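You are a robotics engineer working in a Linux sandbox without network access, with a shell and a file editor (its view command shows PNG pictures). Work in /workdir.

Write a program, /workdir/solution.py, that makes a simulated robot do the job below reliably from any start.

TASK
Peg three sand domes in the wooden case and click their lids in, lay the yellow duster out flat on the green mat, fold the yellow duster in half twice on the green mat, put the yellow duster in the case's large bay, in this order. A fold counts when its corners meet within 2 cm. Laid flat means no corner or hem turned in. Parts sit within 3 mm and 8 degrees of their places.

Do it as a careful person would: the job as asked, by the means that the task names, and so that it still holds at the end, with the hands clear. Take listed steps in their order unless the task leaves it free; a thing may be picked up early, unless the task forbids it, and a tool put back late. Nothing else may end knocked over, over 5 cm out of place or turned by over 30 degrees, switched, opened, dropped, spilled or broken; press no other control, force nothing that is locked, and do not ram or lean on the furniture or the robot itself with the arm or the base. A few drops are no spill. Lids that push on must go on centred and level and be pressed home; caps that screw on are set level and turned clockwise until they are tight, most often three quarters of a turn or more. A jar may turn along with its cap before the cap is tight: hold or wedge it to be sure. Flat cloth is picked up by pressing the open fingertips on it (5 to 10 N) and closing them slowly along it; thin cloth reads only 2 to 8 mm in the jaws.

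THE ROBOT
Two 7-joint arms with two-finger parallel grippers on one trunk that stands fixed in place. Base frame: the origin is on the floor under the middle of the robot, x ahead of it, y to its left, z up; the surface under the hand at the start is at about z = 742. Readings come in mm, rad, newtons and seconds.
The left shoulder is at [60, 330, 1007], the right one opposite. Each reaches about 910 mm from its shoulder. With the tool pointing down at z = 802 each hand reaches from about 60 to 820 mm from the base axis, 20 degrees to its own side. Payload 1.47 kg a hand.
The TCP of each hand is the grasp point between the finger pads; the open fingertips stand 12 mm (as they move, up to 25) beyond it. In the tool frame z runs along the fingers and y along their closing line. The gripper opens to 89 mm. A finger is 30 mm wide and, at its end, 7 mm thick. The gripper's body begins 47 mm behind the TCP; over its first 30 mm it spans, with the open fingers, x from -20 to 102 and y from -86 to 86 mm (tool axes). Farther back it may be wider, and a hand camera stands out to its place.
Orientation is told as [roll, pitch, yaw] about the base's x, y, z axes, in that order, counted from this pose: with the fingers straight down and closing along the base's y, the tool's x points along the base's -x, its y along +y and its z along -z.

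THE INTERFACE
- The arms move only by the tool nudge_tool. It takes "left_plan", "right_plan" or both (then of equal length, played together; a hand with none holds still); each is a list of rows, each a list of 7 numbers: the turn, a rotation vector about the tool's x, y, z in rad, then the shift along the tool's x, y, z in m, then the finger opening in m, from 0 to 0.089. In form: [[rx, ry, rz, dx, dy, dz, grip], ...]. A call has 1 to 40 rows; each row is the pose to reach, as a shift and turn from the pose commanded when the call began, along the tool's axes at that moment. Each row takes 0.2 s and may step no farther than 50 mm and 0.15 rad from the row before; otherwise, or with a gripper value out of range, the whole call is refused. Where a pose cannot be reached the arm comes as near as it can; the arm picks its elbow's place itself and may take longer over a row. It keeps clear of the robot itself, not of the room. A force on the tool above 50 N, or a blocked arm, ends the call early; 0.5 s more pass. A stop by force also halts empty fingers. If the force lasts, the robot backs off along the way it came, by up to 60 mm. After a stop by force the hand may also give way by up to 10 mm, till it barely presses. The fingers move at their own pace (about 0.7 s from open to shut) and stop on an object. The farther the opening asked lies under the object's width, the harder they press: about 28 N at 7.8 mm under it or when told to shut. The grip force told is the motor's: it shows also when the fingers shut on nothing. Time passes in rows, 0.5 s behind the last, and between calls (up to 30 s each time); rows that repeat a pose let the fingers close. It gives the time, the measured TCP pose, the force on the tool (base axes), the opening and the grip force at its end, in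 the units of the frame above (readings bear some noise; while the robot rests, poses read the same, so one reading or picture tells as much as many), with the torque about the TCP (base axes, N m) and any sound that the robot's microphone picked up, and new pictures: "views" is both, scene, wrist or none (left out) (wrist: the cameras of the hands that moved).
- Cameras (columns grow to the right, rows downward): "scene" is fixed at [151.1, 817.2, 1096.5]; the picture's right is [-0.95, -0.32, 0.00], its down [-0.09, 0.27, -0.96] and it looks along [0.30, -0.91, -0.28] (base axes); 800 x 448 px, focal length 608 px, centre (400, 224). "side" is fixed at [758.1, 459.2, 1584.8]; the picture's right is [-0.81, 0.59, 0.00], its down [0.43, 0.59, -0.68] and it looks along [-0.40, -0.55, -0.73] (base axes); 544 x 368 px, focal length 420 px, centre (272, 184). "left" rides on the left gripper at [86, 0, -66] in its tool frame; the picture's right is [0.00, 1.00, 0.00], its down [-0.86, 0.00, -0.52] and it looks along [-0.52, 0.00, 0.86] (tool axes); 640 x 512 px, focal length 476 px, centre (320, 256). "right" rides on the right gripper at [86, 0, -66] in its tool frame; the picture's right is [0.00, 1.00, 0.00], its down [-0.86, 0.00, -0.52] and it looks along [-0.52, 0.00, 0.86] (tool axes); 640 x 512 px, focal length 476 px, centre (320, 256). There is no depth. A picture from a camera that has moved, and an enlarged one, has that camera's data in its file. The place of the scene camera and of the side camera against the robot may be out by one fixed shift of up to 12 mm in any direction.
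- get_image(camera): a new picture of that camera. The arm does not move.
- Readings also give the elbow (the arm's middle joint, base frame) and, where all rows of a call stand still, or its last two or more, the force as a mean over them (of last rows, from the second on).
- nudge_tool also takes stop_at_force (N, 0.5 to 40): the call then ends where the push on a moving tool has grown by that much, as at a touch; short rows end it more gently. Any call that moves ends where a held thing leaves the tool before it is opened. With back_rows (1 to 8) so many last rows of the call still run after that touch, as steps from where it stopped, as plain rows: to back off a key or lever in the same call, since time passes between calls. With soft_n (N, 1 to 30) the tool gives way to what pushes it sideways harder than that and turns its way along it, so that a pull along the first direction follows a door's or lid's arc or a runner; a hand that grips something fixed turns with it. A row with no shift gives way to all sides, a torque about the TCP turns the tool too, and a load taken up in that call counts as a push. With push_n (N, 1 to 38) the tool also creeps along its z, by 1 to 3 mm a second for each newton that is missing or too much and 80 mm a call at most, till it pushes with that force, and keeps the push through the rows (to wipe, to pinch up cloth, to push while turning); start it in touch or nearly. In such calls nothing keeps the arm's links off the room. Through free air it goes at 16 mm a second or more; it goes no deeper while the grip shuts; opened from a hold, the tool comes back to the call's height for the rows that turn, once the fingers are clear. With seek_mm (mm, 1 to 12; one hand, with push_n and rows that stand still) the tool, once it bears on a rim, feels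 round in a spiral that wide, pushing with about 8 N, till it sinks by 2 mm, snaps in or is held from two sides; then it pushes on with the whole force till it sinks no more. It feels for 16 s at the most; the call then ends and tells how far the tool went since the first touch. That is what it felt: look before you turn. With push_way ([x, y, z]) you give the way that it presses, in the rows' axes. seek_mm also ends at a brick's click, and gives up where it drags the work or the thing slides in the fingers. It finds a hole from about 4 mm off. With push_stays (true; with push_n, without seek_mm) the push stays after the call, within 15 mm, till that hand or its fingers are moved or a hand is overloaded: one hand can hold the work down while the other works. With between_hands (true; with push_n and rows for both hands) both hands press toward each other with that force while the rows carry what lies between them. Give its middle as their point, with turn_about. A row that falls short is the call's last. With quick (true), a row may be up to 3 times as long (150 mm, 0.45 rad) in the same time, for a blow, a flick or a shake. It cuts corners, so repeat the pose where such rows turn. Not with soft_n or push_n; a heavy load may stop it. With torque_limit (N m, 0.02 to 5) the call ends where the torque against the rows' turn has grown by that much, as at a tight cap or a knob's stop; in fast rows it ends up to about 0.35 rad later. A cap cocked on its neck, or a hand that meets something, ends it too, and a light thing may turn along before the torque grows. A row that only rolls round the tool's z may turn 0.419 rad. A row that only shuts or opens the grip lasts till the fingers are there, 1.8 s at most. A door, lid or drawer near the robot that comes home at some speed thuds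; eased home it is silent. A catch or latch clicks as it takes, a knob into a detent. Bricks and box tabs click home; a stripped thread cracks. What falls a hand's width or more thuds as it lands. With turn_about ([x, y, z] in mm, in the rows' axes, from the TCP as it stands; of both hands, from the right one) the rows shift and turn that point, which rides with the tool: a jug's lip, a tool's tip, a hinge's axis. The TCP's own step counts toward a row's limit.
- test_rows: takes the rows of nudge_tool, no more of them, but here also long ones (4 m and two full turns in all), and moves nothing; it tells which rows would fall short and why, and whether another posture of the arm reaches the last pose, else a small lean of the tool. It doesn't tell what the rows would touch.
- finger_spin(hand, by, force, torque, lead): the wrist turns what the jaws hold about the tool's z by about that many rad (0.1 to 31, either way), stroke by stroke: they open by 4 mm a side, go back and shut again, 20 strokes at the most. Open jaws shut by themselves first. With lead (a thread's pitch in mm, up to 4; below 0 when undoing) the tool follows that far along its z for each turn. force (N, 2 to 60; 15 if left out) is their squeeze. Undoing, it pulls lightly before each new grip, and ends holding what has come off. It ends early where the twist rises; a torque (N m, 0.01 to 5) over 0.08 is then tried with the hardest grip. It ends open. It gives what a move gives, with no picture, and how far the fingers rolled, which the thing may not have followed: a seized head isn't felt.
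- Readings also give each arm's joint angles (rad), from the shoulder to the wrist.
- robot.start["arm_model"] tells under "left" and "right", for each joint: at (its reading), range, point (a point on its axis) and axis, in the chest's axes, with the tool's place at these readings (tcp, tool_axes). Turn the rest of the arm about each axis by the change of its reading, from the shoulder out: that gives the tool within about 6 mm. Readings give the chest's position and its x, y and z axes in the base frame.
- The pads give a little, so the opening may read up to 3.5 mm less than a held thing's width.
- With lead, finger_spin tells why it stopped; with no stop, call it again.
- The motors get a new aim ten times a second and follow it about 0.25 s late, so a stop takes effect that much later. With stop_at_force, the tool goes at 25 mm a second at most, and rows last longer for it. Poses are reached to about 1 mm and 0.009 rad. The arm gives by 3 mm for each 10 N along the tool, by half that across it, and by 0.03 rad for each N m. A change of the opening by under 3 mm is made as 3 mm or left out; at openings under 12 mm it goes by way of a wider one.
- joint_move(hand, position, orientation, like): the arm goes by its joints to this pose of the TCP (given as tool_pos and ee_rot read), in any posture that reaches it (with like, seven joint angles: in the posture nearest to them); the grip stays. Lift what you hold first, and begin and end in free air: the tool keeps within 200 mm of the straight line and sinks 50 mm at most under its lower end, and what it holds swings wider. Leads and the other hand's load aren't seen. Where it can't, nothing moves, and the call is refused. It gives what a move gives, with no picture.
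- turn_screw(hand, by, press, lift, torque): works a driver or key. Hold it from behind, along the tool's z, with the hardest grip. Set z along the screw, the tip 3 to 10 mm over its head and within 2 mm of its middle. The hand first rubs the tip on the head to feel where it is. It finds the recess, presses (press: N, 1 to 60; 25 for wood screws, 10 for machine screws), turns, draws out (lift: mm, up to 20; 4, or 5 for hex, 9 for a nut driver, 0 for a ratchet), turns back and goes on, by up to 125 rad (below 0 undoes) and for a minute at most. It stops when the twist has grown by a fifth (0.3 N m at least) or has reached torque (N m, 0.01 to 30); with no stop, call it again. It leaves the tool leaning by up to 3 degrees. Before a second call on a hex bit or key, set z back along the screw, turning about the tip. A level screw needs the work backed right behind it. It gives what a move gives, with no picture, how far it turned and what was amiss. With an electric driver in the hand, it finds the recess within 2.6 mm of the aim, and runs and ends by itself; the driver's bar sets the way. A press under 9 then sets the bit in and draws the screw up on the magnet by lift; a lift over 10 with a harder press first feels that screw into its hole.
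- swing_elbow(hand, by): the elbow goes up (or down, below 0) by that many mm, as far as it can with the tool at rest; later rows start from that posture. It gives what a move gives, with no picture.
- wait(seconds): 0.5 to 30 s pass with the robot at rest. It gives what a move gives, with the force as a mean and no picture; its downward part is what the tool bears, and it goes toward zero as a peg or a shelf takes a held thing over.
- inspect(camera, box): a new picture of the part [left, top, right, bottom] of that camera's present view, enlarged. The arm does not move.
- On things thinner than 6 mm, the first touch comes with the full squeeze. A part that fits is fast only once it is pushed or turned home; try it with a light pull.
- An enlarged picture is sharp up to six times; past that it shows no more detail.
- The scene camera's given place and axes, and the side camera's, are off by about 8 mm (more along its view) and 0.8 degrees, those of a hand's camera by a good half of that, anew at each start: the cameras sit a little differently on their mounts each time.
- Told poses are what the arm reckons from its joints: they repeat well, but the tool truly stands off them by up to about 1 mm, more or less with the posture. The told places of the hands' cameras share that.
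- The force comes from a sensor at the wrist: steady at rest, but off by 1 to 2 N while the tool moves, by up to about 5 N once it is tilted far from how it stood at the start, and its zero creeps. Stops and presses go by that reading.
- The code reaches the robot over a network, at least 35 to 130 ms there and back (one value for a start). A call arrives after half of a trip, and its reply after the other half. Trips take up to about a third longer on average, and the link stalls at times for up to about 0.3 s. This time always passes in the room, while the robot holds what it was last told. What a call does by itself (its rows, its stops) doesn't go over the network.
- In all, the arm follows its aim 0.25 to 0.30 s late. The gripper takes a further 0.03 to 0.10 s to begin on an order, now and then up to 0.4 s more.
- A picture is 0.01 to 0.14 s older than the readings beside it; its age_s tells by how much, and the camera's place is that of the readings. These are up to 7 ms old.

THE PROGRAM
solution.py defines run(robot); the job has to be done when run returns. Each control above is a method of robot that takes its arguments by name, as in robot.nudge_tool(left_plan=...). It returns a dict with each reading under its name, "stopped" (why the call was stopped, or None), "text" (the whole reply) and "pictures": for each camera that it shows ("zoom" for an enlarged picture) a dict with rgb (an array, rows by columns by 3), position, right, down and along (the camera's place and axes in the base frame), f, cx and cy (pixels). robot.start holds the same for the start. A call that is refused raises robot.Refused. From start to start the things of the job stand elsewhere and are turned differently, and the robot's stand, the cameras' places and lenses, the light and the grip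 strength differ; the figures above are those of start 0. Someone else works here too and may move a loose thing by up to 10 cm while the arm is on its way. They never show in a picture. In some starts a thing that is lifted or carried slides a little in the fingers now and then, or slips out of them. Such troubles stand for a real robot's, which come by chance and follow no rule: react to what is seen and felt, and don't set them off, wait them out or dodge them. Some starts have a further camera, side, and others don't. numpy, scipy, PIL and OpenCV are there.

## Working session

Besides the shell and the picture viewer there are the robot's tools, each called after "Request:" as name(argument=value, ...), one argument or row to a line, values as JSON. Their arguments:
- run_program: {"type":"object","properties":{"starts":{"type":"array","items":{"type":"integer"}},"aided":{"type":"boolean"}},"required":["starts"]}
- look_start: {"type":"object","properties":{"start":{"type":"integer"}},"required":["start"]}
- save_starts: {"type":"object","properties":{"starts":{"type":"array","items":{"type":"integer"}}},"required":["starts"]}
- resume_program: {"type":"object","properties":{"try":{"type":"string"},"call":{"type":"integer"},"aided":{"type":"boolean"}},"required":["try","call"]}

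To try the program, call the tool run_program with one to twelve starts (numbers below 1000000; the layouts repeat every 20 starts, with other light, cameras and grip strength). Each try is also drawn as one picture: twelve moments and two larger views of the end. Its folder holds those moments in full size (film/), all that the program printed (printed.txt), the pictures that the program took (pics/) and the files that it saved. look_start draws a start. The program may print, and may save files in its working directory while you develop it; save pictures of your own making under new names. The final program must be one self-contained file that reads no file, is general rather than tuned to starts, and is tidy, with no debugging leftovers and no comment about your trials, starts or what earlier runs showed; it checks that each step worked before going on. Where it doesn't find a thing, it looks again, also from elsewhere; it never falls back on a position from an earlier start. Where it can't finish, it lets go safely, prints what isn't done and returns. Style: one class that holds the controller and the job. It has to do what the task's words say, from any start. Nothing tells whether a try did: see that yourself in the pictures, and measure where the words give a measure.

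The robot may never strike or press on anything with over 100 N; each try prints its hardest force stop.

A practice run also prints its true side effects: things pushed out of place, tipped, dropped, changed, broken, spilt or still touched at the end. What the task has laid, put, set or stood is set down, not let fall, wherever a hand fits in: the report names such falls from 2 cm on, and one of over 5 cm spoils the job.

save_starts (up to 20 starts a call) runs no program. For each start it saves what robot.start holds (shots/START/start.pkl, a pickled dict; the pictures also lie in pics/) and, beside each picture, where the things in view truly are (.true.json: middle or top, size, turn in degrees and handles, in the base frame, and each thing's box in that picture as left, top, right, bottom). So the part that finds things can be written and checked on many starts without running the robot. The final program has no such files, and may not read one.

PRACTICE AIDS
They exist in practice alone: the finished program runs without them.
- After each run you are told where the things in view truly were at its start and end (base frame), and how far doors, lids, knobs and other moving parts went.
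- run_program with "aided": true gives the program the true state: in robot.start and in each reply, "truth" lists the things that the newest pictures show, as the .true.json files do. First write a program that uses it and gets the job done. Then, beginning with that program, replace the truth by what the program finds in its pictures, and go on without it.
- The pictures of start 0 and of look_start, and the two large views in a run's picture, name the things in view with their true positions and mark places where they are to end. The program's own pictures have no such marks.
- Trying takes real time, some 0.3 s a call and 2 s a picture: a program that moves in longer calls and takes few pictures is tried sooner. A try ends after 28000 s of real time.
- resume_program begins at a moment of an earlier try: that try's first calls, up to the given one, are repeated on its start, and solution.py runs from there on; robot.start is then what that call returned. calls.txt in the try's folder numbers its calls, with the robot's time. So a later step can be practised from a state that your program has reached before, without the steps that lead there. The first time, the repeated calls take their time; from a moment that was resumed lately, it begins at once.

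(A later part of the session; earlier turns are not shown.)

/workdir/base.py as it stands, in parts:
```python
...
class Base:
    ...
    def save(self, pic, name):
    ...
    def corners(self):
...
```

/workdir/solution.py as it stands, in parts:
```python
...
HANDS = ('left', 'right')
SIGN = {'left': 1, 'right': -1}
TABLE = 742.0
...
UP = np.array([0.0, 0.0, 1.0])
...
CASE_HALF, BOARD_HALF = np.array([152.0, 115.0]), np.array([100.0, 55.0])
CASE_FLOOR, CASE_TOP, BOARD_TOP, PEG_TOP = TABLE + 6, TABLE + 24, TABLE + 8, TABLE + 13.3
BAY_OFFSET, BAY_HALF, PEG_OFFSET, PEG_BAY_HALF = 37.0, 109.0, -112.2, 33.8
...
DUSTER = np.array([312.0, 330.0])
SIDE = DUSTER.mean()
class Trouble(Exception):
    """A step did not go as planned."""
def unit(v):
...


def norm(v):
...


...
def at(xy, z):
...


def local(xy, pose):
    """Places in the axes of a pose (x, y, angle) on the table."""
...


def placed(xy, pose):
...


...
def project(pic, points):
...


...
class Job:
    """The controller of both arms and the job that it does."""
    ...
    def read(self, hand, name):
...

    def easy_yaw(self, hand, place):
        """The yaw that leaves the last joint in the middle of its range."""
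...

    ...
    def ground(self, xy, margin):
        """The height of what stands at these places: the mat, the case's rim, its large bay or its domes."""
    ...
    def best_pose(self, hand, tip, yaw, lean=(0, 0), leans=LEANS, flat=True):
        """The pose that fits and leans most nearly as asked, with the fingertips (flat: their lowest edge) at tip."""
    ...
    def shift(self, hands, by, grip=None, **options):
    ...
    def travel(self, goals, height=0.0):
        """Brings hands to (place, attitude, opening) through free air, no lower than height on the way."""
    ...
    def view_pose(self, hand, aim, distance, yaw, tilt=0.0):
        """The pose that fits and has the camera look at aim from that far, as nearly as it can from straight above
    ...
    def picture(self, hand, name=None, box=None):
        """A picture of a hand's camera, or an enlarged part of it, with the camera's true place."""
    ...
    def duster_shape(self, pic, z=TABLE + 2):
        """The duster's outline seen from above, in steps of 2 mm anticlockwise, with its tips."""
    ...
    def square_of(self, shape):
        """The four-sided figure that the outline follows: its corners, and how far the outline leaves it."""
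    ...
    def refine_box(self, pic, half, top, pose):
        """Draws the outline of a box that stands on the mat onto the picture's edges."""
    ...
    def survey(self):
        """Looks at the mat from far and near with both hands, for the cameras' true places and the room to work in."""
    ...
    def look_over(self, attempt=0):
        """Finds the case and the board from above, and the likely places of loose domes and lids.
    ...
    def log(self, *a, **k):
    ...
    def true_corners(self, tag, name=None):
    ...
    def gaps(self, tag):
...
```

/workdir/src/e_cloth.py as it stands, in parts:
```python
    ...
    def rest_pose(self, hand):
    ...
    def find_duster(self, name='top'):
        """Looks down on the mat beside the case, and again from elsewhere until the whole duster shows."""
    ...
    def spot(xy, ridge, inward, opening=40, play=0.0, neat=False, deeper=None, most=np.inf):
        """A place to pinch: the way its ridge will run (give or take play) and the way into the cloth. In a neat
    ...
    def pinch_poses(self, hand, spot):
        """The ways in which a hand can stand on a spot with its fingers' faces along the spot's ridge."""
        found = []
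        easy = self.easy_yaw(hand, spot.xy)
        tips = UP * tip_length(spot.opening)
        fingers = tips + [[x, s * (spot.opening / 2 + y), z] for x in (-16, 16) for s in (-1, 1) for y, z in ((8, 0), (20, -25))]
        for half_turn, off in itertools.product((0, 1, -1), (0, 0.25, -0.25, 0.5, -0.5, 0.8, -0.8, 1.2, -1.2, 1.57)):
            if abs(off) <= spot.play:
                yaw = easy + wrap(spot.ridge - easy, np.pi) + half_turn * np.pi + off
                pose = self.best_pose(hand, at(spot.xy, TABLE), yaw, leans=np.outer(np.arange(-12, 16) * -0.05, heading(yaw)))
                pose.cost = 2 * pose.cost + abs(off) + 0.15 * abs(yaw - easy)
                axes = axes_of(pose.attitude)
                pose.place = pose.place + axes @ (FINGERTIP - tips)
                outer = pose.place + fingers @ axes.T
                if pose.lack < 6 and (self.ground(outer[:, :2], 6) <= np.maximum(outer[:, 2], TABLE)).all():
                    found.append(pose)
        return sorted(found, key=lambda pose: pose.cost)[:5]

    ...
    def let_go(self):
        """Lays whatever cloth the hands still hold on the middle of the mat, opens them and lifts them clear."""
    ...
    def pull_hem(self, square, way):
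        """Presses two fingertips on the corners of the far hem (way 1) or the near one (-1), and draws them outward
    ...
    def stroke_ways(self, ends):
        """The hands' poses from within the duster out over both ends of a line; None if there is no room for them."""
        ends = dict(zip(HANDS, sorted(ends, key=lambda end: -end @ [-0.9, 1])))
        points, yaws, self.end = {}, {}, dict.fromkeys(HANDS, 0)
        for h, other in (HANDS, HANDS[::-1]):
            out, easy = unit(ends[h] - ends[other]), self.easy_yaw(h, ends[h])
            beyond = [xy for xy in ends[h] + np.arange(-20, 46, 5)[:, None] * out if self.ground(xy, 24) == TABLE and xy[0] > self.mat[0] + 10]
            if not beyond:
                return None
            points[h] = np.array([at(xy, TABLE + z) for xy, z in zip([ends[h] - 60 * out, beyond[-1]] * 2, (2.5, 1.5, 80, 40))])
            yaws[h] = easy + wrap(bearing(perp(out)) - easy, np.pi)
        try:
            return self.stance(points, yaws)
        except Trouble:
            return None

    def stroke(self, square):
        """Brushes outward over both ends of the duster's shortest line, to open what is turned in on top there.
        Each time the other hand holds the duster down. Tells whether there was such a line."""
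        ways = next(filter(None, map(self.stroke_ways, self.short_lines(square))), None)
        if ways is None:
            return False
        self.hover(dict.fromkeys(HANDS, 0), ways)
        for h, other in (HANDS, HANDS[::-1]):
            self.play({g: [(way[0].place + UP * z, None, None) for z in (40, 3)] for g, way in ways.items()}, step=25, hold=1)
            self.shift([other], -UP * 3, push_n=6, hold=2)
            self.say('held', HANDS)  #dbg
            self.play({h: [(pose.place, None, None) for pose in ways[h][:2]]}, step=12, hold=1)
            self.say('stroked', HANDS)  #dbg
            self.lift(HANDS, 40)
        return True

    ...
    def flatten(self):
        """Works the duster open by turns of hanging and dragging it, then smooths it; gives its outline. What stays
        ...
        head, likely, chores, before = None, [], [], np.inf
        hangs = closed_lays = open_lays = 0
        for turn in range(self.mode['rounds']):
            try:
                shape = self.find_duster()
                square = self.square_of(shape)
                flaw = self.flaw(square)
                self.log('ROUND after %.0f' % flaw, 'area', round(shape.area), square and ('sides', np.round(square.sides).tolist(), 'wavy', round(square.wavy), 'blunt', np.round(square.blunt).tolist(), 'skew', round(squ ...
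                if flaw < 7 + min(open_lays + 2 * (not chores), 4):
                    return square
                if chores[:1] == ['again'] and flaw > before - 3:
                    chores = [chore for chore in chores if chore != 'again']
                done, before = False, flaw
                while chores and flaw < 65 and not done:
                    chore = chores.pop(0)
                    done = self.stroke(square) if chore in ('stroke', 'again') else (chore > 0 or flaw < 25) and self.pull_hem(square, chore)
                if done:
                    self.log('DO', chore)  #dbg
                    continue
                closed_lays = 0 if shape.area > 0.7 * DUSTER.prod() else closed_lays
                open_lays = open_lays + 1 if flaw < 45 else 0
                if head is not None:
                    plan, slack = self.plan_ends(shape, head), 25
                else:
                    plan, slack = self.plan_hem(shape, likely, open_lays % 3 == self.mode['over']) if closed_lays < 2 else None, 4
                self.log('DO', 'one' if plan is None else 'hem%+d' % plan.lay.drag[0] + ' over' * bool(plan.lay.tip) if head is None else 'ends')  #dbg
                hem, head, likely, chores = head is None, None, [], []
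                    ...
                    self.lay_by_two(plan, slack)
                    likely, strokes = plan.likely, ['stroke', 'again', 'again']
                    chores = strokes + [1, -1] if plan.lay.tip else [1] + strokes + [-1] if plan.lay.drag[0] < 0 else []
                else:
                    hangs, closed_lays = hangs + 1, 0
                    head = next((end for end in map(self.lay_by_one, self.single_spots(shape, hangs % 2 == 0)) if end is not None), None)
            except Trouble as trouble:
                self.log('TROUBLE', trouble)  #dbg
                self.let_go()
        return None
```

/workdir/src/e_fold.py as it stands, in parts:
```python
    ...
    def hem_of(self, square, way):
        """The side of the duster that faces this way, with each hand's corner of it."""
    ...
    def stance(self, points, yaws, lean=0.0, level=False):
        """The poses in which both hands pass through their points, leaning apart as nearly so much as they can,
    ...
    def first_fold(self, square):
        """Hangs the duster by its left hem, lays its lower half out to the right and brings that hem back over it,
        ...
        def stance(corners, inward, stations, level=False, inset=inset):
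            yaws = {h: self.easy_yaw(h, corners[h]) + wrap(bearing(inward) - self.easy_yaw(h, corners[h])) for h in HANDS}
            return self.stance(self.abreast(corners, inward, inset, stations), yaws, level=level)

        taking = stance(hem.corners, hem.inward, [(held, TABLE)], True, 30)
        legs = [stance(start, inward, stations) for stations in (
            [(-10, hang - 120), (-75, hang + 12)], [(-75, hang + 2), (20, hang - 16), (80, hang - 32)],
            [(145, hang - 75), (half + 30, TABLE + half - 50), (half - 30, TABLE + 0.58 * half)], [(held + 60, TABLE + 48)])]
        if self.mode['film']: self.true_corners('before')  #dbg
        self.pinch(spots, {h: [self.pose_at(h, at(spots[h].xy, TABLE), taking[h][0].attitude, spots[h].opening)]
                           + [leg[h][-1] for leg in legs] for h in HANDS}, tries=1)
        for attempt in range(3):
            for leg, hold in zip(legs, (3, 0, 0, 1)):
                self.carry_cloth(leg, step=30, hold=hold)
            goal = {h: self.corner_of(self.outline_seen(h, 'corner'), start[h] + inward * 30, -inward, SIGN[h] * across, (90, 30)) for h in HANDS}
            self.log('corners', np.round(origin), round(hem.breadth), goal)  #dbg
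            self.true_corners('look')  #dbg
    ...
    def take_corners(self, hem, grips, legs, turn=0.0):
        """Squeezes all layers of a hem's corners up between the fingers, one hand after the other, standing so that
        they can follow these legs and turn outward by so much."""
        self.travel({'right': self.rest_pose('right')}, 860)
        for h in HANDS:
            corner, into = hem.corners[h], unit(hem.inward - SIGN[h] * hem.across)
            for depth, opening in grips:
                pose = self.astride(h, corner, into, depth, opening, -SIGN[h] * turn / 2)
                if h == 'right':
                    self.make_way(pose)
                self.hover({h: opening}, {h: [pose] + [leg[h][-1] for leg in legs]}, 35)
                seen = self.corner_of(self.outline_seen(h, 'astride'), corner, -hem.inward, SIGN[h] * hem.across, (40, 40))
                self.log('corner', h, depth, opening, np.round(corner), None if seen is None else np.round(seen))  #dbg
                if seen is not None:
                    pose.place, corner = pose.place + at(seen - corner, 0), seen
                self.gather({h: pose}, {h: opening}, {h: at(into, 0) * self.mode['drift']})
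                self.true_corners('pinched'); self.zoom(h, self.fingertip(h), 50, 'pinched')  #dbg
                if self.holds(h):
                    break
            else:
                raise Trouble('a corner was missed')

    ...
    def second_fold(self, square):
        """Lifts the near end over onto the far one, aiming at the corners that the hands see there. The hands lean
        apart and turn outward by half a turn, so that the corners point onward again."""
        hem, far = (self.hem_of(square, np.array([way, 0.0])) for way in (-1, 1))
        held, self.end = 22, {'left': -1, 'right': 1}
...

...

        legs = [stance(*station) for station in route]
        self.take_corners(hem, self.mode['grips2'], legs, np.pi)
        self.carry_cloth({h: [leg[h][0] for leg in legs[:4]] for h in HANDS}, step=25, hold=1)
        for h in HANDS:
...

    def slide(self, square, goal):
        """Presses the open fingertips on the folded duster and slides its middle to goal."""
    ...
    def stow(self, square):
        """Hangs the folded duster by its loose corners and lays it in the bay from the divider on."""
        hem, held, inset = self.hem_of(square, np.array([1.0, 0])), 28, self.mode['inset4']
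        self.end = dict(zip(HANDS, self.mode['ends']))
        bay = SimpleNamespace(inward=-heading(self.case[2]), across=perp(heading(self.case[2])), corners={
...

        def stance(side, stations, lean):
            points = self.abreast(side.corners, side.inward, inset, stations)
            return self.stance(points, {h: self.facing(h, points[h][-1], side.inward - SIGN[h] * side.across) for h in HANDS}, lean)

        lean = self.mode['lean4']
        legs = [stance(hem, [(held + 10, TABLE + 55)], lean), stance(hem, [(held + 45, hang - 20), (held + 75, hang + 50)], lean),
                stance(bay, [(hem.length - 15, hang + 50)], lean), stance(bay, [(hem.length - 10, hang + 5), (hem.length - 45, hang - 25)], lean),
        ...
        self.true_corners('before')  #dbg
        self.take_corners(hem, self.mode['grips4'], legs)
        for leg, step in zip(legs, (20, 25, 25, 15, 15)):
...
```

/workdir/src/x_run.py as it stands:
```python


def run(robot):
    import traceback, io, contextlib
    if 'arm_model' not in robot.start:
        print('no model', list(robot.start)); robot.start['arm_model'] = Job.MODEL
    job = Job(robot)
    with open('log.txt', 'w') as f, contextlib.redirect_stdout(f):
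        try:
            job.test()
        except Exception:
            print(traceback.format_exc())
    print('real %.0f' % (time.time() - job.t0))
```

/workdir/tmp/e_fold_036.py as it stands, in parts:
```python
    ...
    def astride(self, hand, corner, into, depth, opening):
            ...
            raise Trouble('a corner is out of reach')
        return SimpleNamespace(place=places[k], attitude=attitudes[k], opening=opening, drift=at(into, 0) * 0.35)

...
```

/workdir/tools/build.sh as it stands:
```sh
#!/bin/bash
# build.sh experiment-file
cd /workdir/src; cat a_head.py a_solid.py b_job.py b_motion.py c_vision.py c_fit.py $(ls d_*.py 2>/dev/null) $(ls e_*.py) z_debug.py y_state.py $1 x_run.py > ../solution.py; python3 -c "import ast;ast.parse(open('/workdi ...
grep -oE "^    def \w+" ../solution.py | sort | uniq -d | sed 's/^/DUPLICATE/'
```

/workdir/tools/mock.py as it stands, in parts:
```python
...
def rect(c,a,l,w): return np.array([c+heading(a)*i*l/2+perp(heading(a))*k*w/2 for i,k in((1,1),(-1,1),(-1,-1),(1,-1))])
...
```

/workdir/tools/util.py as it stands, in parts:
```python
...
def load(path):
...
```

View /workdir/tmp/a.png

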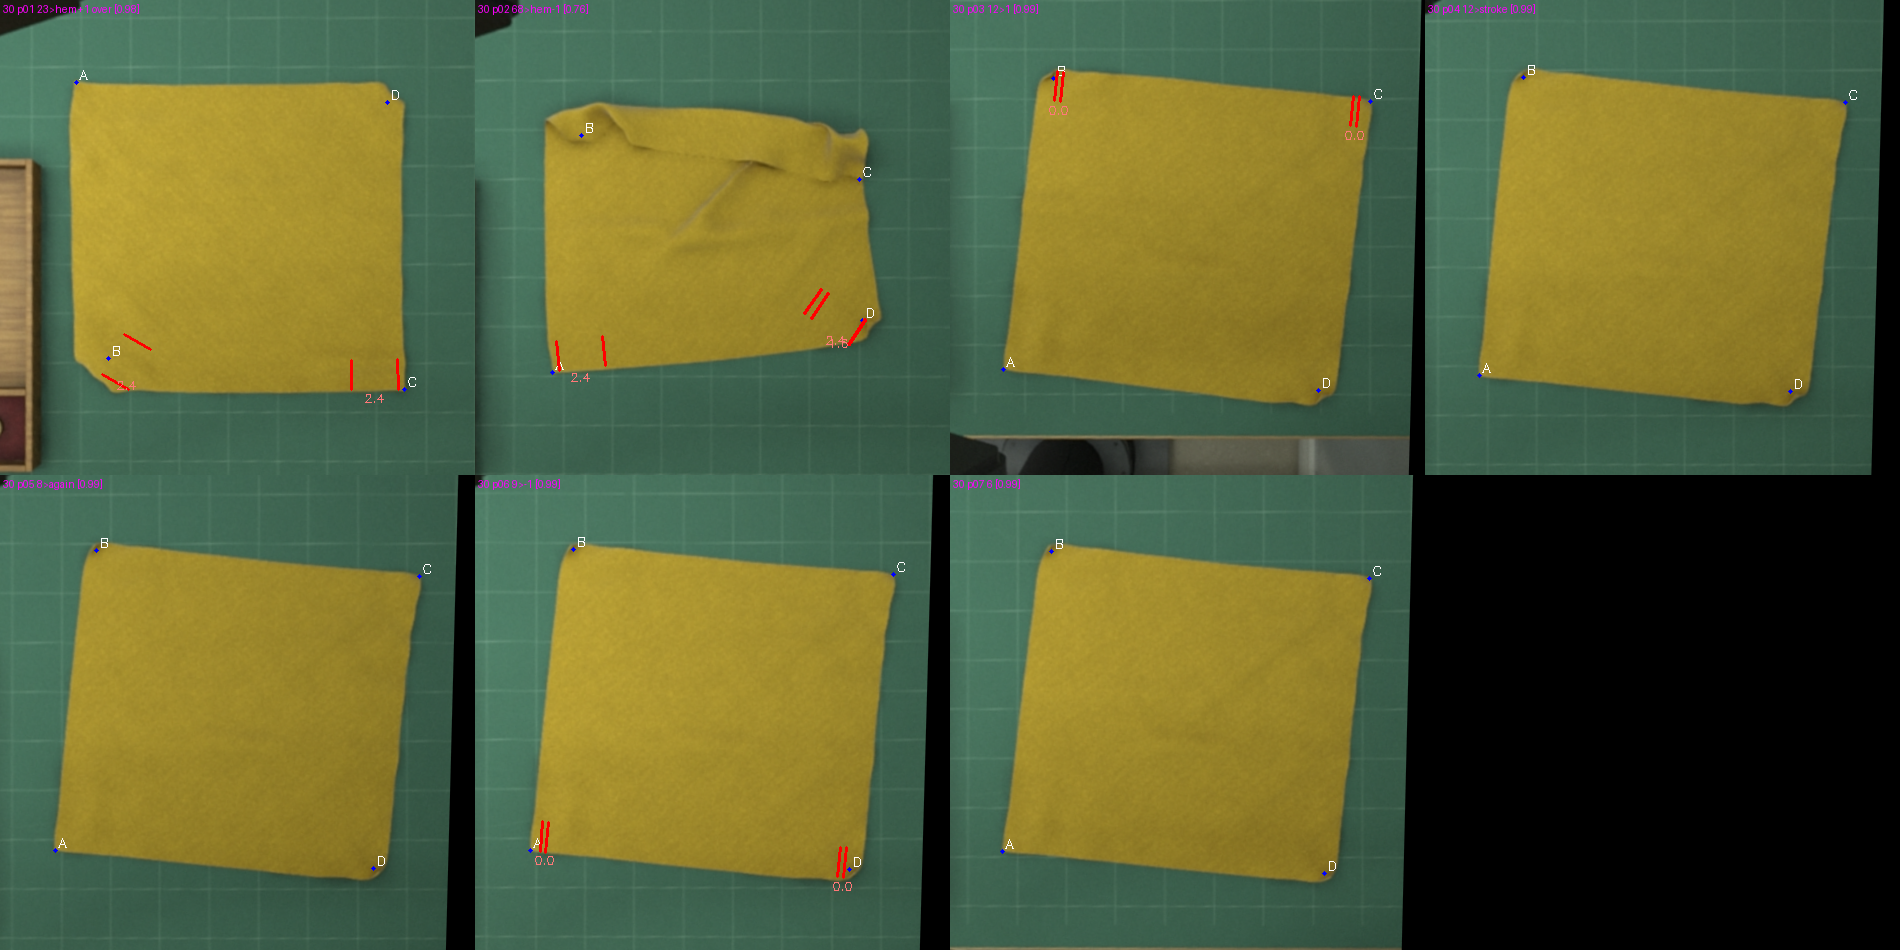

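```bash
cd /workdir; python3 - <<'EOF'
p='src/e_cloth.py'; s=open(p).read()
def rep(a,b):
    global s
    assert s.count(a)==1,a
    s=s.replace(a,b)
rep('''        """The hands' poses from within the duster out over both ends of a line; None if there is no room for them."""
        ends = dict(zip(HANDS, sorted(ends, key=lambda end: -end @ [-0.9, 1])))
''','''        """The hands' poses from within the duster out over both ends of a line; None if there is no room for them."""
        ends = min((dict(zip(HANDS, ends[::way])) for way in (1, -1)), key=lambda e: sum(norm(e[h] - self.shoulder[h][:2]) ** 4 for h in HANDS))
''')
rep("self.shift([other], -UP * 3, push_n=6, hold=2)","self.shift([other], -UP * 3, push_n=6, hold=3)")
rep('''        found = []
        easy = self.easy_yaw(hand, spot.xy)
''','''        found, easy = [], self.easy_yaw(hand, spot.xy)
        floor = min(self.ground(spot.xy, 0), CASE_FLOOR)
''')
rep("pose = self.best_pose(hand, at(spot.xy, TABLE), yaw, leans=","pose = self.best_pose(hand, at(spot.xy, floor), yaw, leans=")
rep("np.maximum(outer[:, 2], TABLE)).all()","np.maximum(outer[:, 2], floor)).all()")
rep('''                    self.log('DO', chore)  #dbg
''','''                    self.log('DO', chore)  #dbg
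''')
rep('''                if flaw < 7 + min(open_lays + 2 * (not chores), 4):
                    return square
''','''                if flaw < 7 + min(open_lays + 2 * (not chores), 4):
                    if square.centre[0] < self.near_x + 205 or not self.pull_hem(square, -1):
                        return square
                    self.log('DO nearer')  #dbg
                    continue
''')
rep('''                self.let_go()
        return None
''','''                self.let_go()
        raise Trouble('the duster does not come flat')
''')
open(p,'w').write(s)

p='src/e_fold.py'; s=open(p).read()
rep("self.take_corners(hem, self.mode['grips2'], legs, np.pi)","self.take_corners(hem, ((20, 66), (24, 74), (28, 82)), legs, np.pi)")
rep("at(into, 0) * self.mode['drift']","at(into, 0) * 0.35")
rep("28, self.mode['inset4']\n        self.end = dict(zip(HANDS, self.mode['ends']))","28, 44\n        self.end = dict.fromkeys(HANDS, -1)")
rep("        lean = self.mode['lean4']\n","")
rep("def stance(side, stations, lean):","def stance(side, stations):")
rep("side.inward - SIGN[h] * side.across) for h in HANDS}, lean)","side.inward - SIGN[h] * side.across) for h in HANDS}, 0.4)")
i=s.index("        legs = [stance(hem, [(held + 10, TABLE + 55)]"); j=s.index("        self.true_corners('before')  #dbg",i)
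s=s[:i]+s[i:j].replace("], lean)","])")+s[j:]
rep("self.take_corners(hem, self.mode['grips4'], legs)","self.take_corners(hem, ((26, 76), (30, 84), (36, 88)), legs)")
s+='''
    def folded(self, shape, size, name):
        """The outline of the folded duster, if it has this size (along x, along y); layers that do not meet would
        make it larger."""
        square = shape and self.square_of(shape)
        if square is None:
            raise Trouble('the duster is not folded square')
        along_x = int(abs(unit(square.corners[1] - square.corners[0])[0]) < 0.7)
        over = np.array([square.sides[along_x::2], square.sides[1 - along_x::2]]) - np.array(size)[:, None]
        self.log('FOLDED', name, np.round(size), 'over', np.round(over).tolist(), 'wavy', round(square.wavy), 'blunt', np.round(square.blunt).tolist(), 'skew', round(square.skew)); self.gaps(name)  #dbg
        if over.max() > 30 or over.min() < -35 or square.wavy > 25:
            raise Trouble("the duster's corners do not meet")
        return square

    def duster_in_bay(self, size):
        middle = placed([BAY_OFFSET, 0], self.case)
        self.travel({'left': (*self.view_pose('left', at(middle, TABLE), 400, -1.5 * np.pi), 89), 'right': self.rest_pose('right')}, 860)
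        pic = self.picture('left', 'bay')
        self.case = self.refine_box(pic, CASE_HALF, CASE_TOP, self.case)
        square = self.folded(self.duster_shape(pic, CASE_FLOOR + 6), size, 'bay')
        self.log('in bay', np.round(abs(local(square.line, self.case) - [BAY_OFFSET, 0]).max(0)))  #dbg
        if abs(local(square.line, self.case) - [BAY_OFFSET, 0]).max() > BAY_HALF + 3:
            raise Trouble('the duster hangs over the rim of the bay')

    def put_duster_away(self):
        """Lays the duster flat, folds it twice and stows it; where a step goes wrong, it begins anew."""
        for _ in range(self.mode['attempts']):
            try:
                square = self.flatten()
                self.log('FLAT')  #dbg
                size = DUSTER[::1 if self.hem_of(square, np.array([0, 1.0])).breadth < SIDE else -1]
                self.first_fold(square)
                self.second_fold(self.folded(self.find_duster('fold1'), size / [1, 2], 'fold1'))
                self.slide(self.folded(self.find_duster('fold2'), size / 2, 'fold2'), np.array([self.near_x + 90, self.left_y - 85]))
                self.look_over()
                self.stow(self.folded(self.find_duster('slid'), size / 2, 'slid'))
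                self.duster_in_bay(size / 2)
                return True
            except Trouble as trouble:
                self.log('TROUBLE!', trouble)  #dbg
                self.let_go()
        return False
'''
open(p,'w').write(s)
EOF
cat > src/x_full.py <<'EOF'

    MODE = dict(parts=12, film=False, rounds=18, over=2, attempts=1)

    def test(self):
        self.mode = dict(self.MODE)
        self.survey()
        self.look_over()
        self.log('DONE', self.put_duster_away())
        self.travel({h: self.rest_pose(h) for h in HANDS}, 860)
EOF
tools/build.sh x_full.py
python3 - <<'EOF'
import re
p='/workdir/tools/mockfold.py'; s=open(p).read()
i=s.index("    st=int(")
s=s[:i]+'''    dy=float(os.environ.get('DY',75)); fx=float(os.environ.get('FX',0))
    m.polys=[rect(o+[fx+156,-187],0,312,330),rect(o+[dx+156,-dy-83],0,312,165),rect(o+[dx+232,-dy-83],0,160,165),rect(o+[90,-85],0,160,165),rect(j.case[:2]+[37,0],0,160,165)]
    j.look_over=lambda:None; j.refine_box=lambda p,h,t,c:c
    print(j.put_duster_away(),'cpu',time.time()-t,'margin',m.marg)
'''
open(p,'w').write(s)
EOF
for fx in 0 45; do FX=$fx SHOW="TROUBL DO MISS" python3 tools/mockfold.py 0 6 10 15 18 2>&1 | cut -c1-170 | head -30; done
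python3 - <<'EOF'
import sys,glob; sys.path[:0]=['/workdir','/workdir/tools']
from solution import *; from util import load
f=glob.glob('/workdir/runs/040_start33/p*bay_left.png')[0]; pic=load(f); j=Job.__new__(Job)
sh=j.duster_shape(pic,CASE_FLOOR+6); q=j.square_of(sh); print(q.sides.round(),q.wavy,q.blunt.round(),q.centre)
im=pic['rgb'].copy(); cv2.polylines(im,[project(pic,np.c_[sh.line,np.full(len(sh.line),CASE_FLOOR+6)]).astype(np.int32)],True,(255,0,0)); Image.fromarray(im).save('/workdir/tmp/a.png')
EOF
```

```text
===== 0 [390.0, 50.0, 754.0]
True cpu 5.512278079986572 margin 225.9112301640863
===== 6 [440.0, 0.0, 754.0]
True cpu 5.422244548797607 margin 277.57875049577984
===== 10 [490.0, 150.0, 754.0]
True cpu 5.763585329055786 margin 167.2900911021094
===== 15 [540.0, 200.0, 754.0]
True cpu 6.203609466552734 margin 156.18683221956155
===== 18 [540.0, 200.0, 754.0]
True cpu 6.150577068328857 margin 156.31540460774386
===== 0 [390.0, 50.0, 754.0]
True cpu 5.479229927062988 margin 210.48436401902887
===== 6 [440.0, 0.0, 754.0]
True cpu 4.56976056098938 margin 286.65608170256075
===== 10 [490.0, 150.0, 754.0]
True cpu 3.216486930847168 margin 166.69509680378093
===== 15 [540.0, 200.0, 754.0]
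True cpu 3.614405393600464 margin 164.39574256161728
===== 18 [540.0, 200.0, 754.0]
True cpu 4.068849325180054 margin 164.527461991167
[170. 155. 172. 157.] 4.328300300600602 [3. 3. 1. 6.] [535.17094802  45.22184246]
```

View /workdir/tmp/a.png

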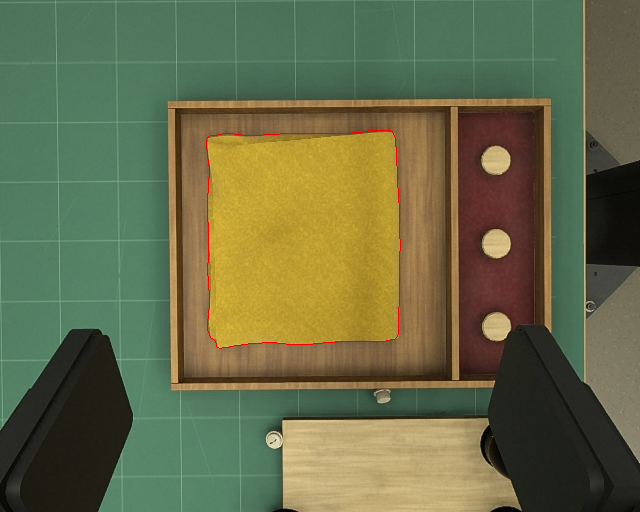

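Request:
run_program(
  starts=[40,42,44,45,46,47,48,50,51,55,58,59],
  aided=true,
)

```text
start 40: the program ran to its end; ended at 609 s after 314 calls; force stops 0; side effects: none; picture: runs/043_start40/film.png
truly, at the start (base frame, mm): collared sand dome middle [306.0, 269.0, 768.0], turned -93.0 degrees; collared sand dome middle [374.0, 266.0, 768.0], turned -93.0 degrees; collared sand dome middle [450.0, 255.0, 768.0], turned -39.0 degrees; cast lid middle [303.0, 211.0, 756.0], turned -93.0 degrees; cast lid middle [246.0, 292.0, 748.0], turned -35.0 degrees; cast lid middle [448.0, 198.0, 756.0], turned -23.0 degrees; yellow duster middle [467.0, -279.0, 761.0], its own corners [[425.0, -302.0, 743.0], [341.0, -322.0, 744.0], [506.0, -220.0, 775.0], [587.0, -269.0, 743.0]], 21% lying open; green mat top [591.0, 10.0, 742.0], turned -90.0 degrees; case's large bay top [427.0, 50.0, 748.0], turned -90.0 degrees; dome board middle [372.0, 242.0, 746.0], turned -93.0 degrees; wooden case middle [390.0, 50.0, 754.0], turned -90.0 degrees
truly, at the end (base frame, mm): collared sand dome middle [306.0, 269.0, 768.0], turned -93.0 degrees; collared sand dome middle [374.0, 266.0, 768.0], turned -93.0 degrees; collared sand dome middle [450.0, 255.0, 768.0], turned -39.0 degrees; cast lid middle [303.0, 211.0, 756.0], turned -93.0 degrees; cast lid middle [246.0, 292.0, 748.0], turned -35.0 degrees; cast lid middle [448.0, 198.0, 756.0], turned -23.0 degrees; yellow duster middle [532.0, -277.0, 746.0], its own corners [[385.0, -105.0, 743.0], [674.0, -135.0, 756.0], [683.0, -432.0, 755.0], [387.0, -429.0, 758.0]], 89% lying open; green mat top [591.0, 10.0, 742.0], turned -90.0 degrees; case's large bay top [427.0, 50.0, 748.0], turned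 -90.0 degrees; dome board middle [372.0, 242.0, 746.0], turned -93.0 degrees; wooden case middle [390.0, 50.0, 754.0], turned -90.0 degrees
real 2315

start 42: the program ran to its end; ended at 469 s after 232 calls; force stops 1, the hardest at 50 N; side effects: none; picture: runs/043_start42/film.png
truly, at the start (base frame, mm): collared sand dome middle [260.0, 416.0, 765.0], turned 168.0 degrees; collared sand dome middle [332.0, 307.0, 768.0], turned 1.0 degrees; collared sand dome middle [414.0, 415.0, 766.0], turned -168.0 degrees; cast lid middle [261.0, 273.0, 748.0], turned 48.0 degrees; cast lid middle [337.0, 418.0, 748.0], turned -129.0 degrees; cast lid middle [398.0, 358.0, 756.0], turned 4.0 degrees; yellow duster middle [512.0, -210.0, 762.0], its own corners [[482.0, -251.0, 743.0], [385.0, -237.0, 751.0], [594.0, -178.0, 758.0], [651.0, -201.0, 743.0]], 25% lying open; green mat top [591.0, 110.0, 742.0], turned -90.0 degrees; case's large bay top [427.0, 150.0, 748.0], turned -90.0 degrees; dome board middle [355.0, 350.0, 746.0], turned -90.0 degrees; wooden case middle [390.0, 150.0, 754.0], turned -90.0 degrees
truly, at the end (base frame, mm): collared sand dome middle [260.0, 416.0, 765.0], turned 168.0 degrees; collared sand dome middle [332.0, 307.0, 768.0], turned 1.0 degrees; collared sand dome middle [414.0, 415.0, 766.0], turned -168.0 degrees; cast lid middle [261.0, 273.0, 748.0], turned 48.0 degrees; cast lid middle [337.0, 418.0, 748.0], turned -129.0 degrees; cast lid middle [398.0, 358.0, 756.0], turned 4.0 degrees; yellow duster middle [358.0, -194.0, 762.0], its own corners [[316.0, -169.0, 749.0], [256.0, -279.0, 749.0], [340.0, -213.0, 743.0], [307.0, -73.0, 743.0]], 28% lying open; green mat top [591.0, 110.0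, 742.0], turned -90.0 degrees; case's large bay top [427.0, 150.0, 748.0], turned -90.0 degrees; dome board middle [355.0, 350.0, 746.0], turned -90.0 degrees; wooden case middle [390.0, 150.0, 754.0], turned -90.0 degrees
real 1694

start 44: the program ran to its end; ended at 389 s after 213 calls; force stops 1, the hardest at 50 N; side effects: none; picture: runs/043_start44/film.png
truly, at the start (base frame, mm): collared sand dome middle [256.0, 309.0, 765.0], turned -124.0 degrees; collared sand dome middle [355.0, 274.0, 768.0], turned -90.0 degrees; collared sand dome middle [469.0, 269.0, 765.0], turned -32.0 degrees; cast lid middle [312.0, 216.0, 756.0], turned -46.0 degrees; cast lid middle [251.0, 188.0, 748.0], turned 120.0 degrees; cast lid middle [352.0, 224.0, 756.0], turned 47.0 degrees; yellow duster middle [535.0, -333.0, 761.0], its own corners [[525.0, -357.0, 743.0], [410.0, -370.0, 752.0], [497.0, -377.0, 743.0], [664.0, -325.0, 743.0]], 30% lying open; green mat top [591.0, 10.0, 742.0], turned -90.0 degrees; case's large bay top [427.0, 50.0, 748.0], turned -90.0 degrees; wooden case middle [390.0, 50.0, 754.0], turned -90.0 degrees; dome board middle [355.0, 250.0, 746.0], turned -90.0 degrees
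truly, at the end (base frame, mm): collared sand dome middle [256.0, 309.0, 765.0], turned -124.0 degrees; collared sand dome middle [355.0, 274.0, 768.0], turned -90.0 degrees; collared sand dome middle [469.0, 269.0, 765.0], turned -32.0 degrees; cast lid middle [312.0, 216.0, 756.0], turned -46.0 degrees; cast lid middle [251.0, 188.0, 748.0], turned 120.0 degrees; cast lid middle [352.0, 224.0, 756.0], turned 47.0 degrees; yellow duster middle [541.0, -259.0, 746.0], its own corners [[373.0, -196.0, 744.0], [390.0, -187.0, 743.0], [705.0, -186.0, 745.0], [707.0, -187.0, 743.0]], 50% lying open; green mat top [591.0, 10.0, 742.0], turned -90.0 degrees; case's large bay top [427.0, 50.0, 748.0], turned -90.0 degrees; dome board middle [355.0, 250.0, 746.0], turned -90.0 degrees; wooden case middle [390.0, 50.0, 754.0], turned -90.0 degrees
real 1269

start 45: the program ran to its end; ended at 579 s after 326 calls; force stops 0; side effects: none; picture: runs/043_start45/film.png
truly, at the start (base frame, mm): collared sand dome middle [361.0, 405.0, 768.0], turned 87.0 degrees; collared sand dome middle [435.0, 383.0, 768.0], turned -93.0 degrees; collared sand dome middle [551.0, 392.0, 765.0], turned -152.0 degrees; cast lid middle [428.0, 290.0, 748.0], turned -68.0 degrees; cast lid middle [481.0, 289.0, 748.0], turned -16.0 degrees; cast lid middle [552.0, 339.0, 748.0], turned 91.0 degrees; yellow duster middle [568.0, -235.0, 763.0], its own corners [[549.0, -263.0, 743.0], [436.0, -246.0, 748.0], [679.0, -235.0, 760.0], [686.0, -261.0, 744.0]], 24% lying open; green mat top [691.0, 110.0, 742.0], turned -90.0 degrees; case's large bay top [527.0, 150.0, 748.0], turned -90.0 degrees; wooden case middle [490.0, 150.0, 754.0], turned -90.0 degrees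; dome board middle [433.0, 392.0, 746.0], turned -107.0 degrees
truly, at the end (base frame, mm): collared sand dome middle [361.0, 405.0, 768.0], turned 87.0 degrees; collared sand dome middle [435.0, 383.0, 768.0], turned -93.0 degrees; collared sand dome middle [551.0, 392.0, 765.0], turned -152.0 degrees; cast lid middle [428.0, 290.0, 748.0], turned -68.0 degrees; cast lid middle [481.0, 289.0, 748.0], turned -16.0 degrees; cast lid middle [552.0, 339.0, 748.0], turned 91.0 degrees; yellow duster middle [532.0, 139.0, 758.0], its own corners [[547.0, 118.0, 759.0], [605.0, 226.0, 754.0], [607.0, 229.0, 750.0], [586.0, 189.0, 749.0]], 24% lying open; green mat top [691.0, 110.0, 742.0], turned -90.0 degrees; case's large bay top [527.0, 150.0, 748.0], turned -90.0 degrees; dome board middle [433.0, 392.0, 746.0], turned -107.0 degrees; wooden case middle [490.0, 150.0, 754.0], turned -90.0 degrees
real 1969

start 46: the program ran to its end; ended at 510 s after 292 calls; force stops 0; side effects: none; picture: runs/043_start46/film.png
truly, at the start (base frame, mm): collared sand dome middle [291.0, 217.0, 765.0], turned -77.0 degrees; collared sand dome middle [404.0, 271.0, 765.0], turned -145.0 degrees; collared sand dome middle [472.0, 227.0, 768.0], turned -88.0 degrees; cast lid middle [310.0, 173.0, 756.0], turned 99.0 degrees; cast lid middle [364.0, 158.0, 756.0], turned 11.0 degrees; cast lid middle [473.0, 169.0, 756.0], turned -38.0 degrees; yellow duster middle [587.0, -358.0, 763.0], its own corners [[587.0, -390.0, 743.0], [489.0, -436.0, 747.0], [576.0, -362.0, 795.0], [721.0, -345.0, 743.0]], 26% lying open; green mat top [642.0, -40.0, 742.0], turned -90.0 degrees; case's large bay top [477.0, 0.0, 748.0], turned -90.0 degrees; dome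 board middle [404.0, 201.0, 746.0], turned -88.0 degrees; wooden case middle [440.0, 0.0, 754.0], turned -90.0 degrees
truly, at the end (base frame, mm): collared sand dome middle [291.0, 217.0, 765.0], turned -77.0 degrees; collared sand dome middle [404.0, 271.0, 765.0], turned -145.0 degrees; collared sand dome middle [472.0, 227.0, 768.0], turned -88.0 degrees; cast lid middle [310.0, 173.0, 756.0], turned 99.0 degrees; cast lid middle [364.0, 158.0, 756.0], turned 11.0 degrees; cast lid middle [473.0, 169.0, 756.0], turned -38.0 degrees; yellow duster middle [494.0, -4.0, 754.0], its own corners [[584.0, 90.0, 749.0], [473.0, -87.0, 759.0], [559.0, 80.0, 750.0], [561.0, 78.0, 749.0]], 27% lying open; green mat top [642.0, -40.0, 742.0], turned -90.0 degrees; case's large bay top [477.0, 0.0, 748.0], turned -90.0 degrees; dome board middle [404.0, 201.0, 746.0], turned -88.0 degrees; wooden case middle [440.0, 0.0, 754.0], turned -90.0 degrees
real 1621

start 47: the program ran to its end; ended at 430 s after 227 calls; force stops 0; side effects: none; picture: runs/043_start47/film.png
truly, at the start (base frame, mm): collared sand dome middle [330.0, 351.0, 766.0], turned 127.0 degrees; collared sand dome middle [435.0, 337.0, 768.0], turned -83.0 degrees; collared sand dome middle [502.0, 345.0, 768.0], turned -83.0 degrees; cast lid middle [443.0, 287.0, 756.0], turned -38.0 degrees; cast lid middle [385.0, 239.0, 748.0], turned 68.0 degrees; cast lid middle [488.0, 271.0, 756.0], turned 146.0 degrees; yellow duster middle [572.0, -232.0, 767.0], its own corners [[560.0, -264.0, 743.0], [462.0, -276.0, 752.0], [550.0, -240.0, 800.0], [705.0, -206.0, 743.0]], 23% lying open; green mat top [641.0, 60.0, 742.0], turned -90.0 degrees; case's large bay top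 [477.0, 100.0, 748.0], turned -90.0 degrees; wooden case middle [440.0, 100.0, 754.0], turned -90.0 degrees; dome board middle [437.0, 313.0, 746.0], turned -83.0 degrees
truly, at the end (base frame, mm): collared sand dome middle [330.0, 351.0, 766.0], turned 127.0 degrees; collared sand dome middle [435.0, 337.0, 768.0], turned -83.0 degrees; collared sand dome middle [502.0, 345.0, 768.0], turned -83.0 degrees; cast lid middle [443.0, 287.0, 756.0], turned -38.0 degrees; cast lid middle [385.0, 239.0, 748.0], turned 68.0 degrees; cast lid middle [488.0, 271.0, 756.0], turned 146.0 degrees; yellow duster middle [545.0, -238.0, 748.0], its own corners [[400.0, -174.0, 747.0], [372.0, -184.0, 743.0], [702.0, -163.0, 748.0], [684.0, -173.0, 747.0]], 47% lying open; green mat top [641.0, 60.0, 742.0], turned -90.0 degrees; case's large bay top [477.0, 100.0, 748.0], turned -90.0 degrees; dome board middle [437.0, 313.0, 746.0], turned -83.0 degrees; wooden case middle [440.0, 100.0, 754.0], turned -90.0 degrees
real 1686

start 48: the program ran to its end; ended at 526 s after 285 calls; force stops 1, the hardest at 50 N; side effects: none; picture: runs/043_start48/film.png
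truly, at the start (base frame, mm): collared sand dome middle [346.0, 409.0, 765.0], turned 88.0 degrees; collared sand dome middle [567.0, 324.0, 765.0], turned 72.0 degrees; collared sand dome middle [571.0, 417.0, 765.0], turned -78.0 degrees; cast lid middle [408.0, 417.0, 756.0], turned -79.0 degrees; cast lid middle [447.0, 359.0, 756.0], turned 50.0 degrees; cast lid middle [375.0, 369.0, 756.0], turned -39.0 degrees; yellow duster middle [593.0, -212.0, 764.0], its own corners [[590.0, -225.0, 743.0], [477.0, -233.0, 745.0], [559.0, -245.0, 794.0], [713.0, -229.0, 743.0]], 27% lying open; green mat top [691.0, 110.0, 742.0], turned -90.0 degrees; case's large bay top [527.0, 150.0, 748.0], turned -90.0 degrees; wooden case middle [490.0, 150.0, 754.0], turned -90.0 degrees; dome board middle [459.0, 377.0, 746.0], turned -96.0 degrees
truly, at the end (base frame, mm): collared sand dome middle [346.0, 409.0, 765.0], turned 88.0 degrees; collared sand dome middle [567.0, 324.0, 765.0], turned 72.0 degrees; collared sand dome middle [571.0, 417.0, 765.0], turned -78.0 degrees; cast lid middle [408.0, 417.0, 756.0], turned -79.0 degrees; cast lid middle [447.0, 359.0, 756.0], turned 50.0 degrees; cast lid middle [375.0, 369.0, 756.0], turned -39.0 degrees; yellow duster middle [547.0, -188.0, 746.0], its own corners [[439.0, -115.0, 745.0], [688.0, -125.0, 746.0], [716.0, -124.0, 744.0], [418.0, -116.0, 765.0]], 49% lying open; green mat top [691.0, 110.0, 742.0], turned -90.0 degrees; case's large bay top [527.0, 150.0, 748.0], turned -90.0 degrees; dome board middle [459.0, 377.0, 746.0], turned -96.0 degrees; wooden case middle [490.0, 150.0, 754.0], turned -90.0 degrees
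real 1666

start 50: the program ran to its end; ended at 432 s after 233 calls; force stops 0; side effects: none; picture: runs/043_start50/film.png
truly, at the start (base frame, mm): collared sand dome middle [356.0, 420.0, 765.0], turned -86.0 degrees; collared sand dome middle [419.0, 390.0, 768.0], turned -152.0 degrees; collared sand dome middle [495.0, 363.0, 768.0], turned -95.0 degrees; cast lid middle [519.0, 317.0, 756.0], turned 47.0 degrees; cast lid middle [393.0, 318.0, 756.0], turned 170.0 degrees; cast lid middle [458.0, 290.0, 756.0], turned 87.0 degrees; yellow duster middle [649.0, -226.0, 763.0], its own corners [[624.0, -245.0, 743.0], [529.0, -251.0, 743.0], [751.0, -256.0, 787.0], [768.0, -246.0, 743.0]], 26% lying open; green mat top [691.0, 110.0, 742.0], turned -90.0 degrees; case's large bay top [527.0, 150.0, 748.0], turned -90.0 degrees; wooden case middle [490.0, 150.0, 754.0], turned -90.0 degrees; dome board middle [425.0, 344.0, 746.0], turned -95.0 degrees
truly, at the end (base frame, mm): collared sand dome middle [356.0, 420.0, 765.0], turned -86.0 degrees; collared sand dome middle [419.0, 390.0, 768.0], turned -152.0 degrees; collared sand dome middle [495.0, 363.0, 768.0], turned -95.0 degrees; cast lid middle [519.0, 317.0, 756.0], turned 47.0 degrees; cast lid middle [393.0, 318.0, 756.0], turned 170.0 degrees; cast lid middle [458.0, 290.0, 756.0], turned 87.0 degrees; yellow duster middle [539.0, 150.0, 755.0], its own corners [[624.0, 212.0, 752.0], [620.0, 219.0, 753.0], [615.0, 221.0, 756.0], [604.0, 208.0, 749.0]], 25% lying open; green mat top [691.0, 110.0, 742.0], turned -90.0 degrees; case's large bay top [527.0, 150.0, 748.0], turned -90.0 degrees; dome board middle [425.0, 344.0, 746.0], turned -95.0 degrees; wooden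 case middle [490.0, 150.0, 754.0], turned -90.0 degrees
real 1550

start 51: the program ran to its end; ended at 420 s after 228 calls; force stops 0; side effects: none; picture: runs/043_start51/film.png
truly, at the start (base frame, mm): collared sand dome middle [433.0, 450.0, 765.0], turned 34.0 degrees; collared sand dome middle [548.0, 441.0, 768.0], turned -93.0 degrees; collared sand dome middle [615.0, 465.0, 768.0], turned 93.0 degrees; cast lid middle [524.0, 385.0, 756.0], turned 25.0 degrees; cast lid middle [542.0, 339.0, 748.0], turned -48.0 degrees; cast lid middle [438.0, 399.0, 749.0], turned 108.0 degrees; yellow duster middle [601.0, -155.0, 763.0], its own corners [[566.0, -184.0, 743.0], [510.0, -121.0, 755.0], [673.0, -129.0, 764.0], [690.0, -229.0, 743.0]], 21% lying open; green mat top [741.0, 160.0, 742.0], turned -90.0 degrees; case's large bay top [577.0, 200.0, 748.0], turned -90.0 degrees; wooden case middle [540.0, 200.0, 754.0], turned -90.0 degrees; dome board middle [546.0, 417.0, 746.0], turned -93.0 degrees
truly, at the end (base frame, mm): collared sand dome middle [433.0, 450.0, 765.0], turned 34.0 degrees; collared sand dome middle [548.0, 441.0, 768.0], turned -93.0 degrees; collared sand dome middle [615.0, 465.0, 768.0], turned 93.0 degrees; cast lid middle [524.0, 385.0, 756.0], turned 25.0 degrees; cast lid middle [542.0, 339.0, 748.0], turned -48.0 degrees; cast lid middle [438.0, 399.0, 749.0], turned 108.0 degrees; yellow duster middle [658.0, -120.0, 744.0], its own corners [[802.0, -276.0, 743.0], [807.0, 4.0, 745.0], [508.0, 27.0, 743.0], [480.0, -267.0, 743.0]], 92% lying open; green mat top [741.0, 160.0, 742.0], turned -90.0 degrees; case's large bay top [577.0, 200.0, 748.0], turned -90.0 degrees
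real 1286

start 55: the program ran to its end; ended at 394 s after 201 calls; force stops 0; side effects: none; picture: runs/043_start55/film.png
truly, at the start (base frame, mm): collared sand dome middle [395.0, 416.0, 766.0], turned 166.0 degrees; collared sand dome middle [481.0, 464.0, 766.0], turned 143.0 degrees; collared sand dome middle [575.0, 468.0, 765.0], turned -86.0 degrees; cast lid middle [458.0, 404.0, 756.0], turned 141.0 degrees; cast lid middle [447.0, 355.0, 756.0], turned 84.0 degrees; cast lid middle [511.0, 337.0, 748.0], turned -168.0 degrees; yellow duster middle [564.0, -159.0, 766.0], its own corners [[537.0, -170.0, 743.0], [448.0, -146.0, 765.0], [583.0, -102.0, 779.0], [712.0, -194.0, 743.0]], 23% lying open; green mat top [741.0, 160.0, 742.0], turned -90.0 degrees; case's large bay top [577.0, 200.0, 748.0], turned -90.0 degrees; wooden case middle [540.0, 200.0, 754.0], turned -90.0 degrees; dome board middle [505.0, 400.0, 746.0], turned -90.0 degrees
truly, at the end (base frame, mm): collared sand dome middle [395.0, 416.0, 766.0], turned 166.0 degrees; collared sand dome middle [481.0, 464.0, 766.0], turned 143.0 degrees; collared sand dome middle [575.0, 468.0, 765.0], turned -86.0 degrees; cast lid middle [458.0, 404.0, 756.0], turned 141.0 degrees; cast lid middle [447.0, 355.0, 756.0], turned 84.0 degrees; cast lid middle [511.0, 337.0, 748.0], turned -168.0 degrees; yellow duster middle [555.0, -163.0, 744.0], its own corners [[408.0, -4.0, 751.0], [383.0, -301.0, 758.0], [711.0, -330.0, 749.0], [722.0, -22.0, 743.0]], 96% lying open; green mat top [741.0, 160.0, 742.0], turned -90.0 degrees; case's large bay top [577.0, 200.0, 748.0], turned -90.0 degrees; dome board middle [505.0, 400.0, 746.0], turned -90.0 degrees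; wooden case middle [540.0, 200.0, 754.0], turned -90.0 degrees
real 1234

start 58: the program ran to its end; ended at 388 s after 235 calls; force stops 0; side effects: none; picture: runs/043_start58/film.png
truly, at the start (base frame, mm): collared sand dome middle [399.0, 457.0, 765.0], turned -59.0 degrees; collared sand dome middle [609.0, 467.0, 765.0], turned -2.0 degrees; collared sand dome middle [622.0, 389.0, 765.0], turned -3.0 degrees; cast lid middle [505.0, 428.0, 756.0], turned -121.0 degrees; cast lid middle [411.0, 362.0, 756.0], turned 144.0 degrees; cast lid middle [529.0, 362.0, 756.0], turned 41.0 degrees; yellow duster middle [659.0, -152.0, 763.0], its own corners [[630.0, -165.0, 743.0], [532.0, -184.0, 762.0], [629.0, -158.0, 798.0], [791.0, -128.0, 743.0]], 24% lying open; green mat top [741.0, 160.0, 742.0], turned -90.0 degrees; case's large bay top [577.0, 200.0, 748.0], turned -90.0 degrees; dome board middle [508.0, 406.0, 746.0], turned -94.0 degrees; wooden case middle [540.0, 200.0, 754.0], turned -90.0 degrees
truly, at the end (base frame, mm): collared sand dome middle [399.0, 457.0, 765.0], turned -59.0 degrees; collared sand dome middle [609.0, 467.0, 765.0], turned -2.0 degrees; collared sand dome middle [622.0, 389.0, 765.0], turned -3.0 degrees; cast lid middle [505.0, 428.0, 756.0], turned -121.0 degrees; cast lid middle [411.0, 362.0, 756.0], turned 144.0 degrees; cast lid middle [529.0, 362.0, 756.0], turned 41.0 degrees; yellow duster middle [606.0, 198.0, 754.0], its own corners [[668.0, 273.0, 749.0], [685.0, 251.0, 749.0], [685.0, 270.0, 751.0], [680.0, 294.0, 759.0]], 28% lying open; green mat top [741.0, 160.0, 742.0], turned -90.0 degrees; case's large bay top [577.0, 200.0, 748.0], turned -90.0 degrees; dome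 board middle [508.0, 406.0, 746.0], turned -94.0 degrees; wooden case middle [540.0, 200.0, 754.0], turned -90.0 degrees
real 1427

start 59: the program ran to its end; ended at 426 s after 221 calls; force stops 1, the hardest at 50 N; side effects: none; picture: runs/043_start59/film.png
truly, at the start (base frame, mm): collared sand dome middle [252.0, 276.0, 768.0], turned -88.0 degrees; collared sand dome middle [320.0, 278.0, 768.0], turned -88.0 degrees; collared sand dome middle [402.0, 323.0, 766.0], turned 36.0 degrees; cast lid middle [375.0, 251.0, 756.0], turned -58.0 degrees; cast lid middle [341.0, 236.0, 756.0], turned -151.0 degrees; cast lid middle [433.0, 176.0, 749.0], turned 117.0 degrees; yellow duster middle [475.0, -291.0, 766.0], its own corners [[445.0, -295.0, 743.0], [360.0, -302.0, 761.0], [527.0, -279.0, 771.0], [586.0, -325.0, 743.0]], 19% lying open; green mat top [591.0, 10.0, 742.0], turned -90.0 degrees; case's large bay top [427.0, 50.0, 748.0], turned -90.0 degrees; wooden case middle [390.0, 50.0, 754.0], turned -90.0 degrees; dome board middle [321.0, 254.0, 746.0], turned -88.0 degrees
truly, at the end (base frame, mm): collared sand dome middle [252.0, 276.0, 768.0], turned -88.0 degrees; collared sand dome middle [320.0, 278.0, 768.0], turned -88.0 degrees; collared sand dome middle [402.0, 323.0, 766.0], turned 36.0 degrees; cast lid middle [375.0, 251.0, 756.0], turned -58.0 degrees; cast lid middle [341.0, 236.0, 756.0], turned -151.0 degrees; cast lid middle [433.0, 176.0, 749.0], turned 117.0 degrees; yellow duster middle [492.0, -271.0, 745.0], its own corners [[349.0, -192.0, 750.0], [648.0, -210.0, 754.0], [657.0, -206.0, 744.0], [347.0, -187.0, 753.0]], 50% lying open; green mat top [591.0, 10.0, 742.0], turned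 -90.0 degrees; case's large bay top [427.0, 50.0, 748.0], turned -90.0 degrees; dome board middle [321.0, 254.0, 746.0], turned -88.0 degrees; wooden case middle [390.0, 50.0, 754.0], turned -90.0 degrees
real 1446
```

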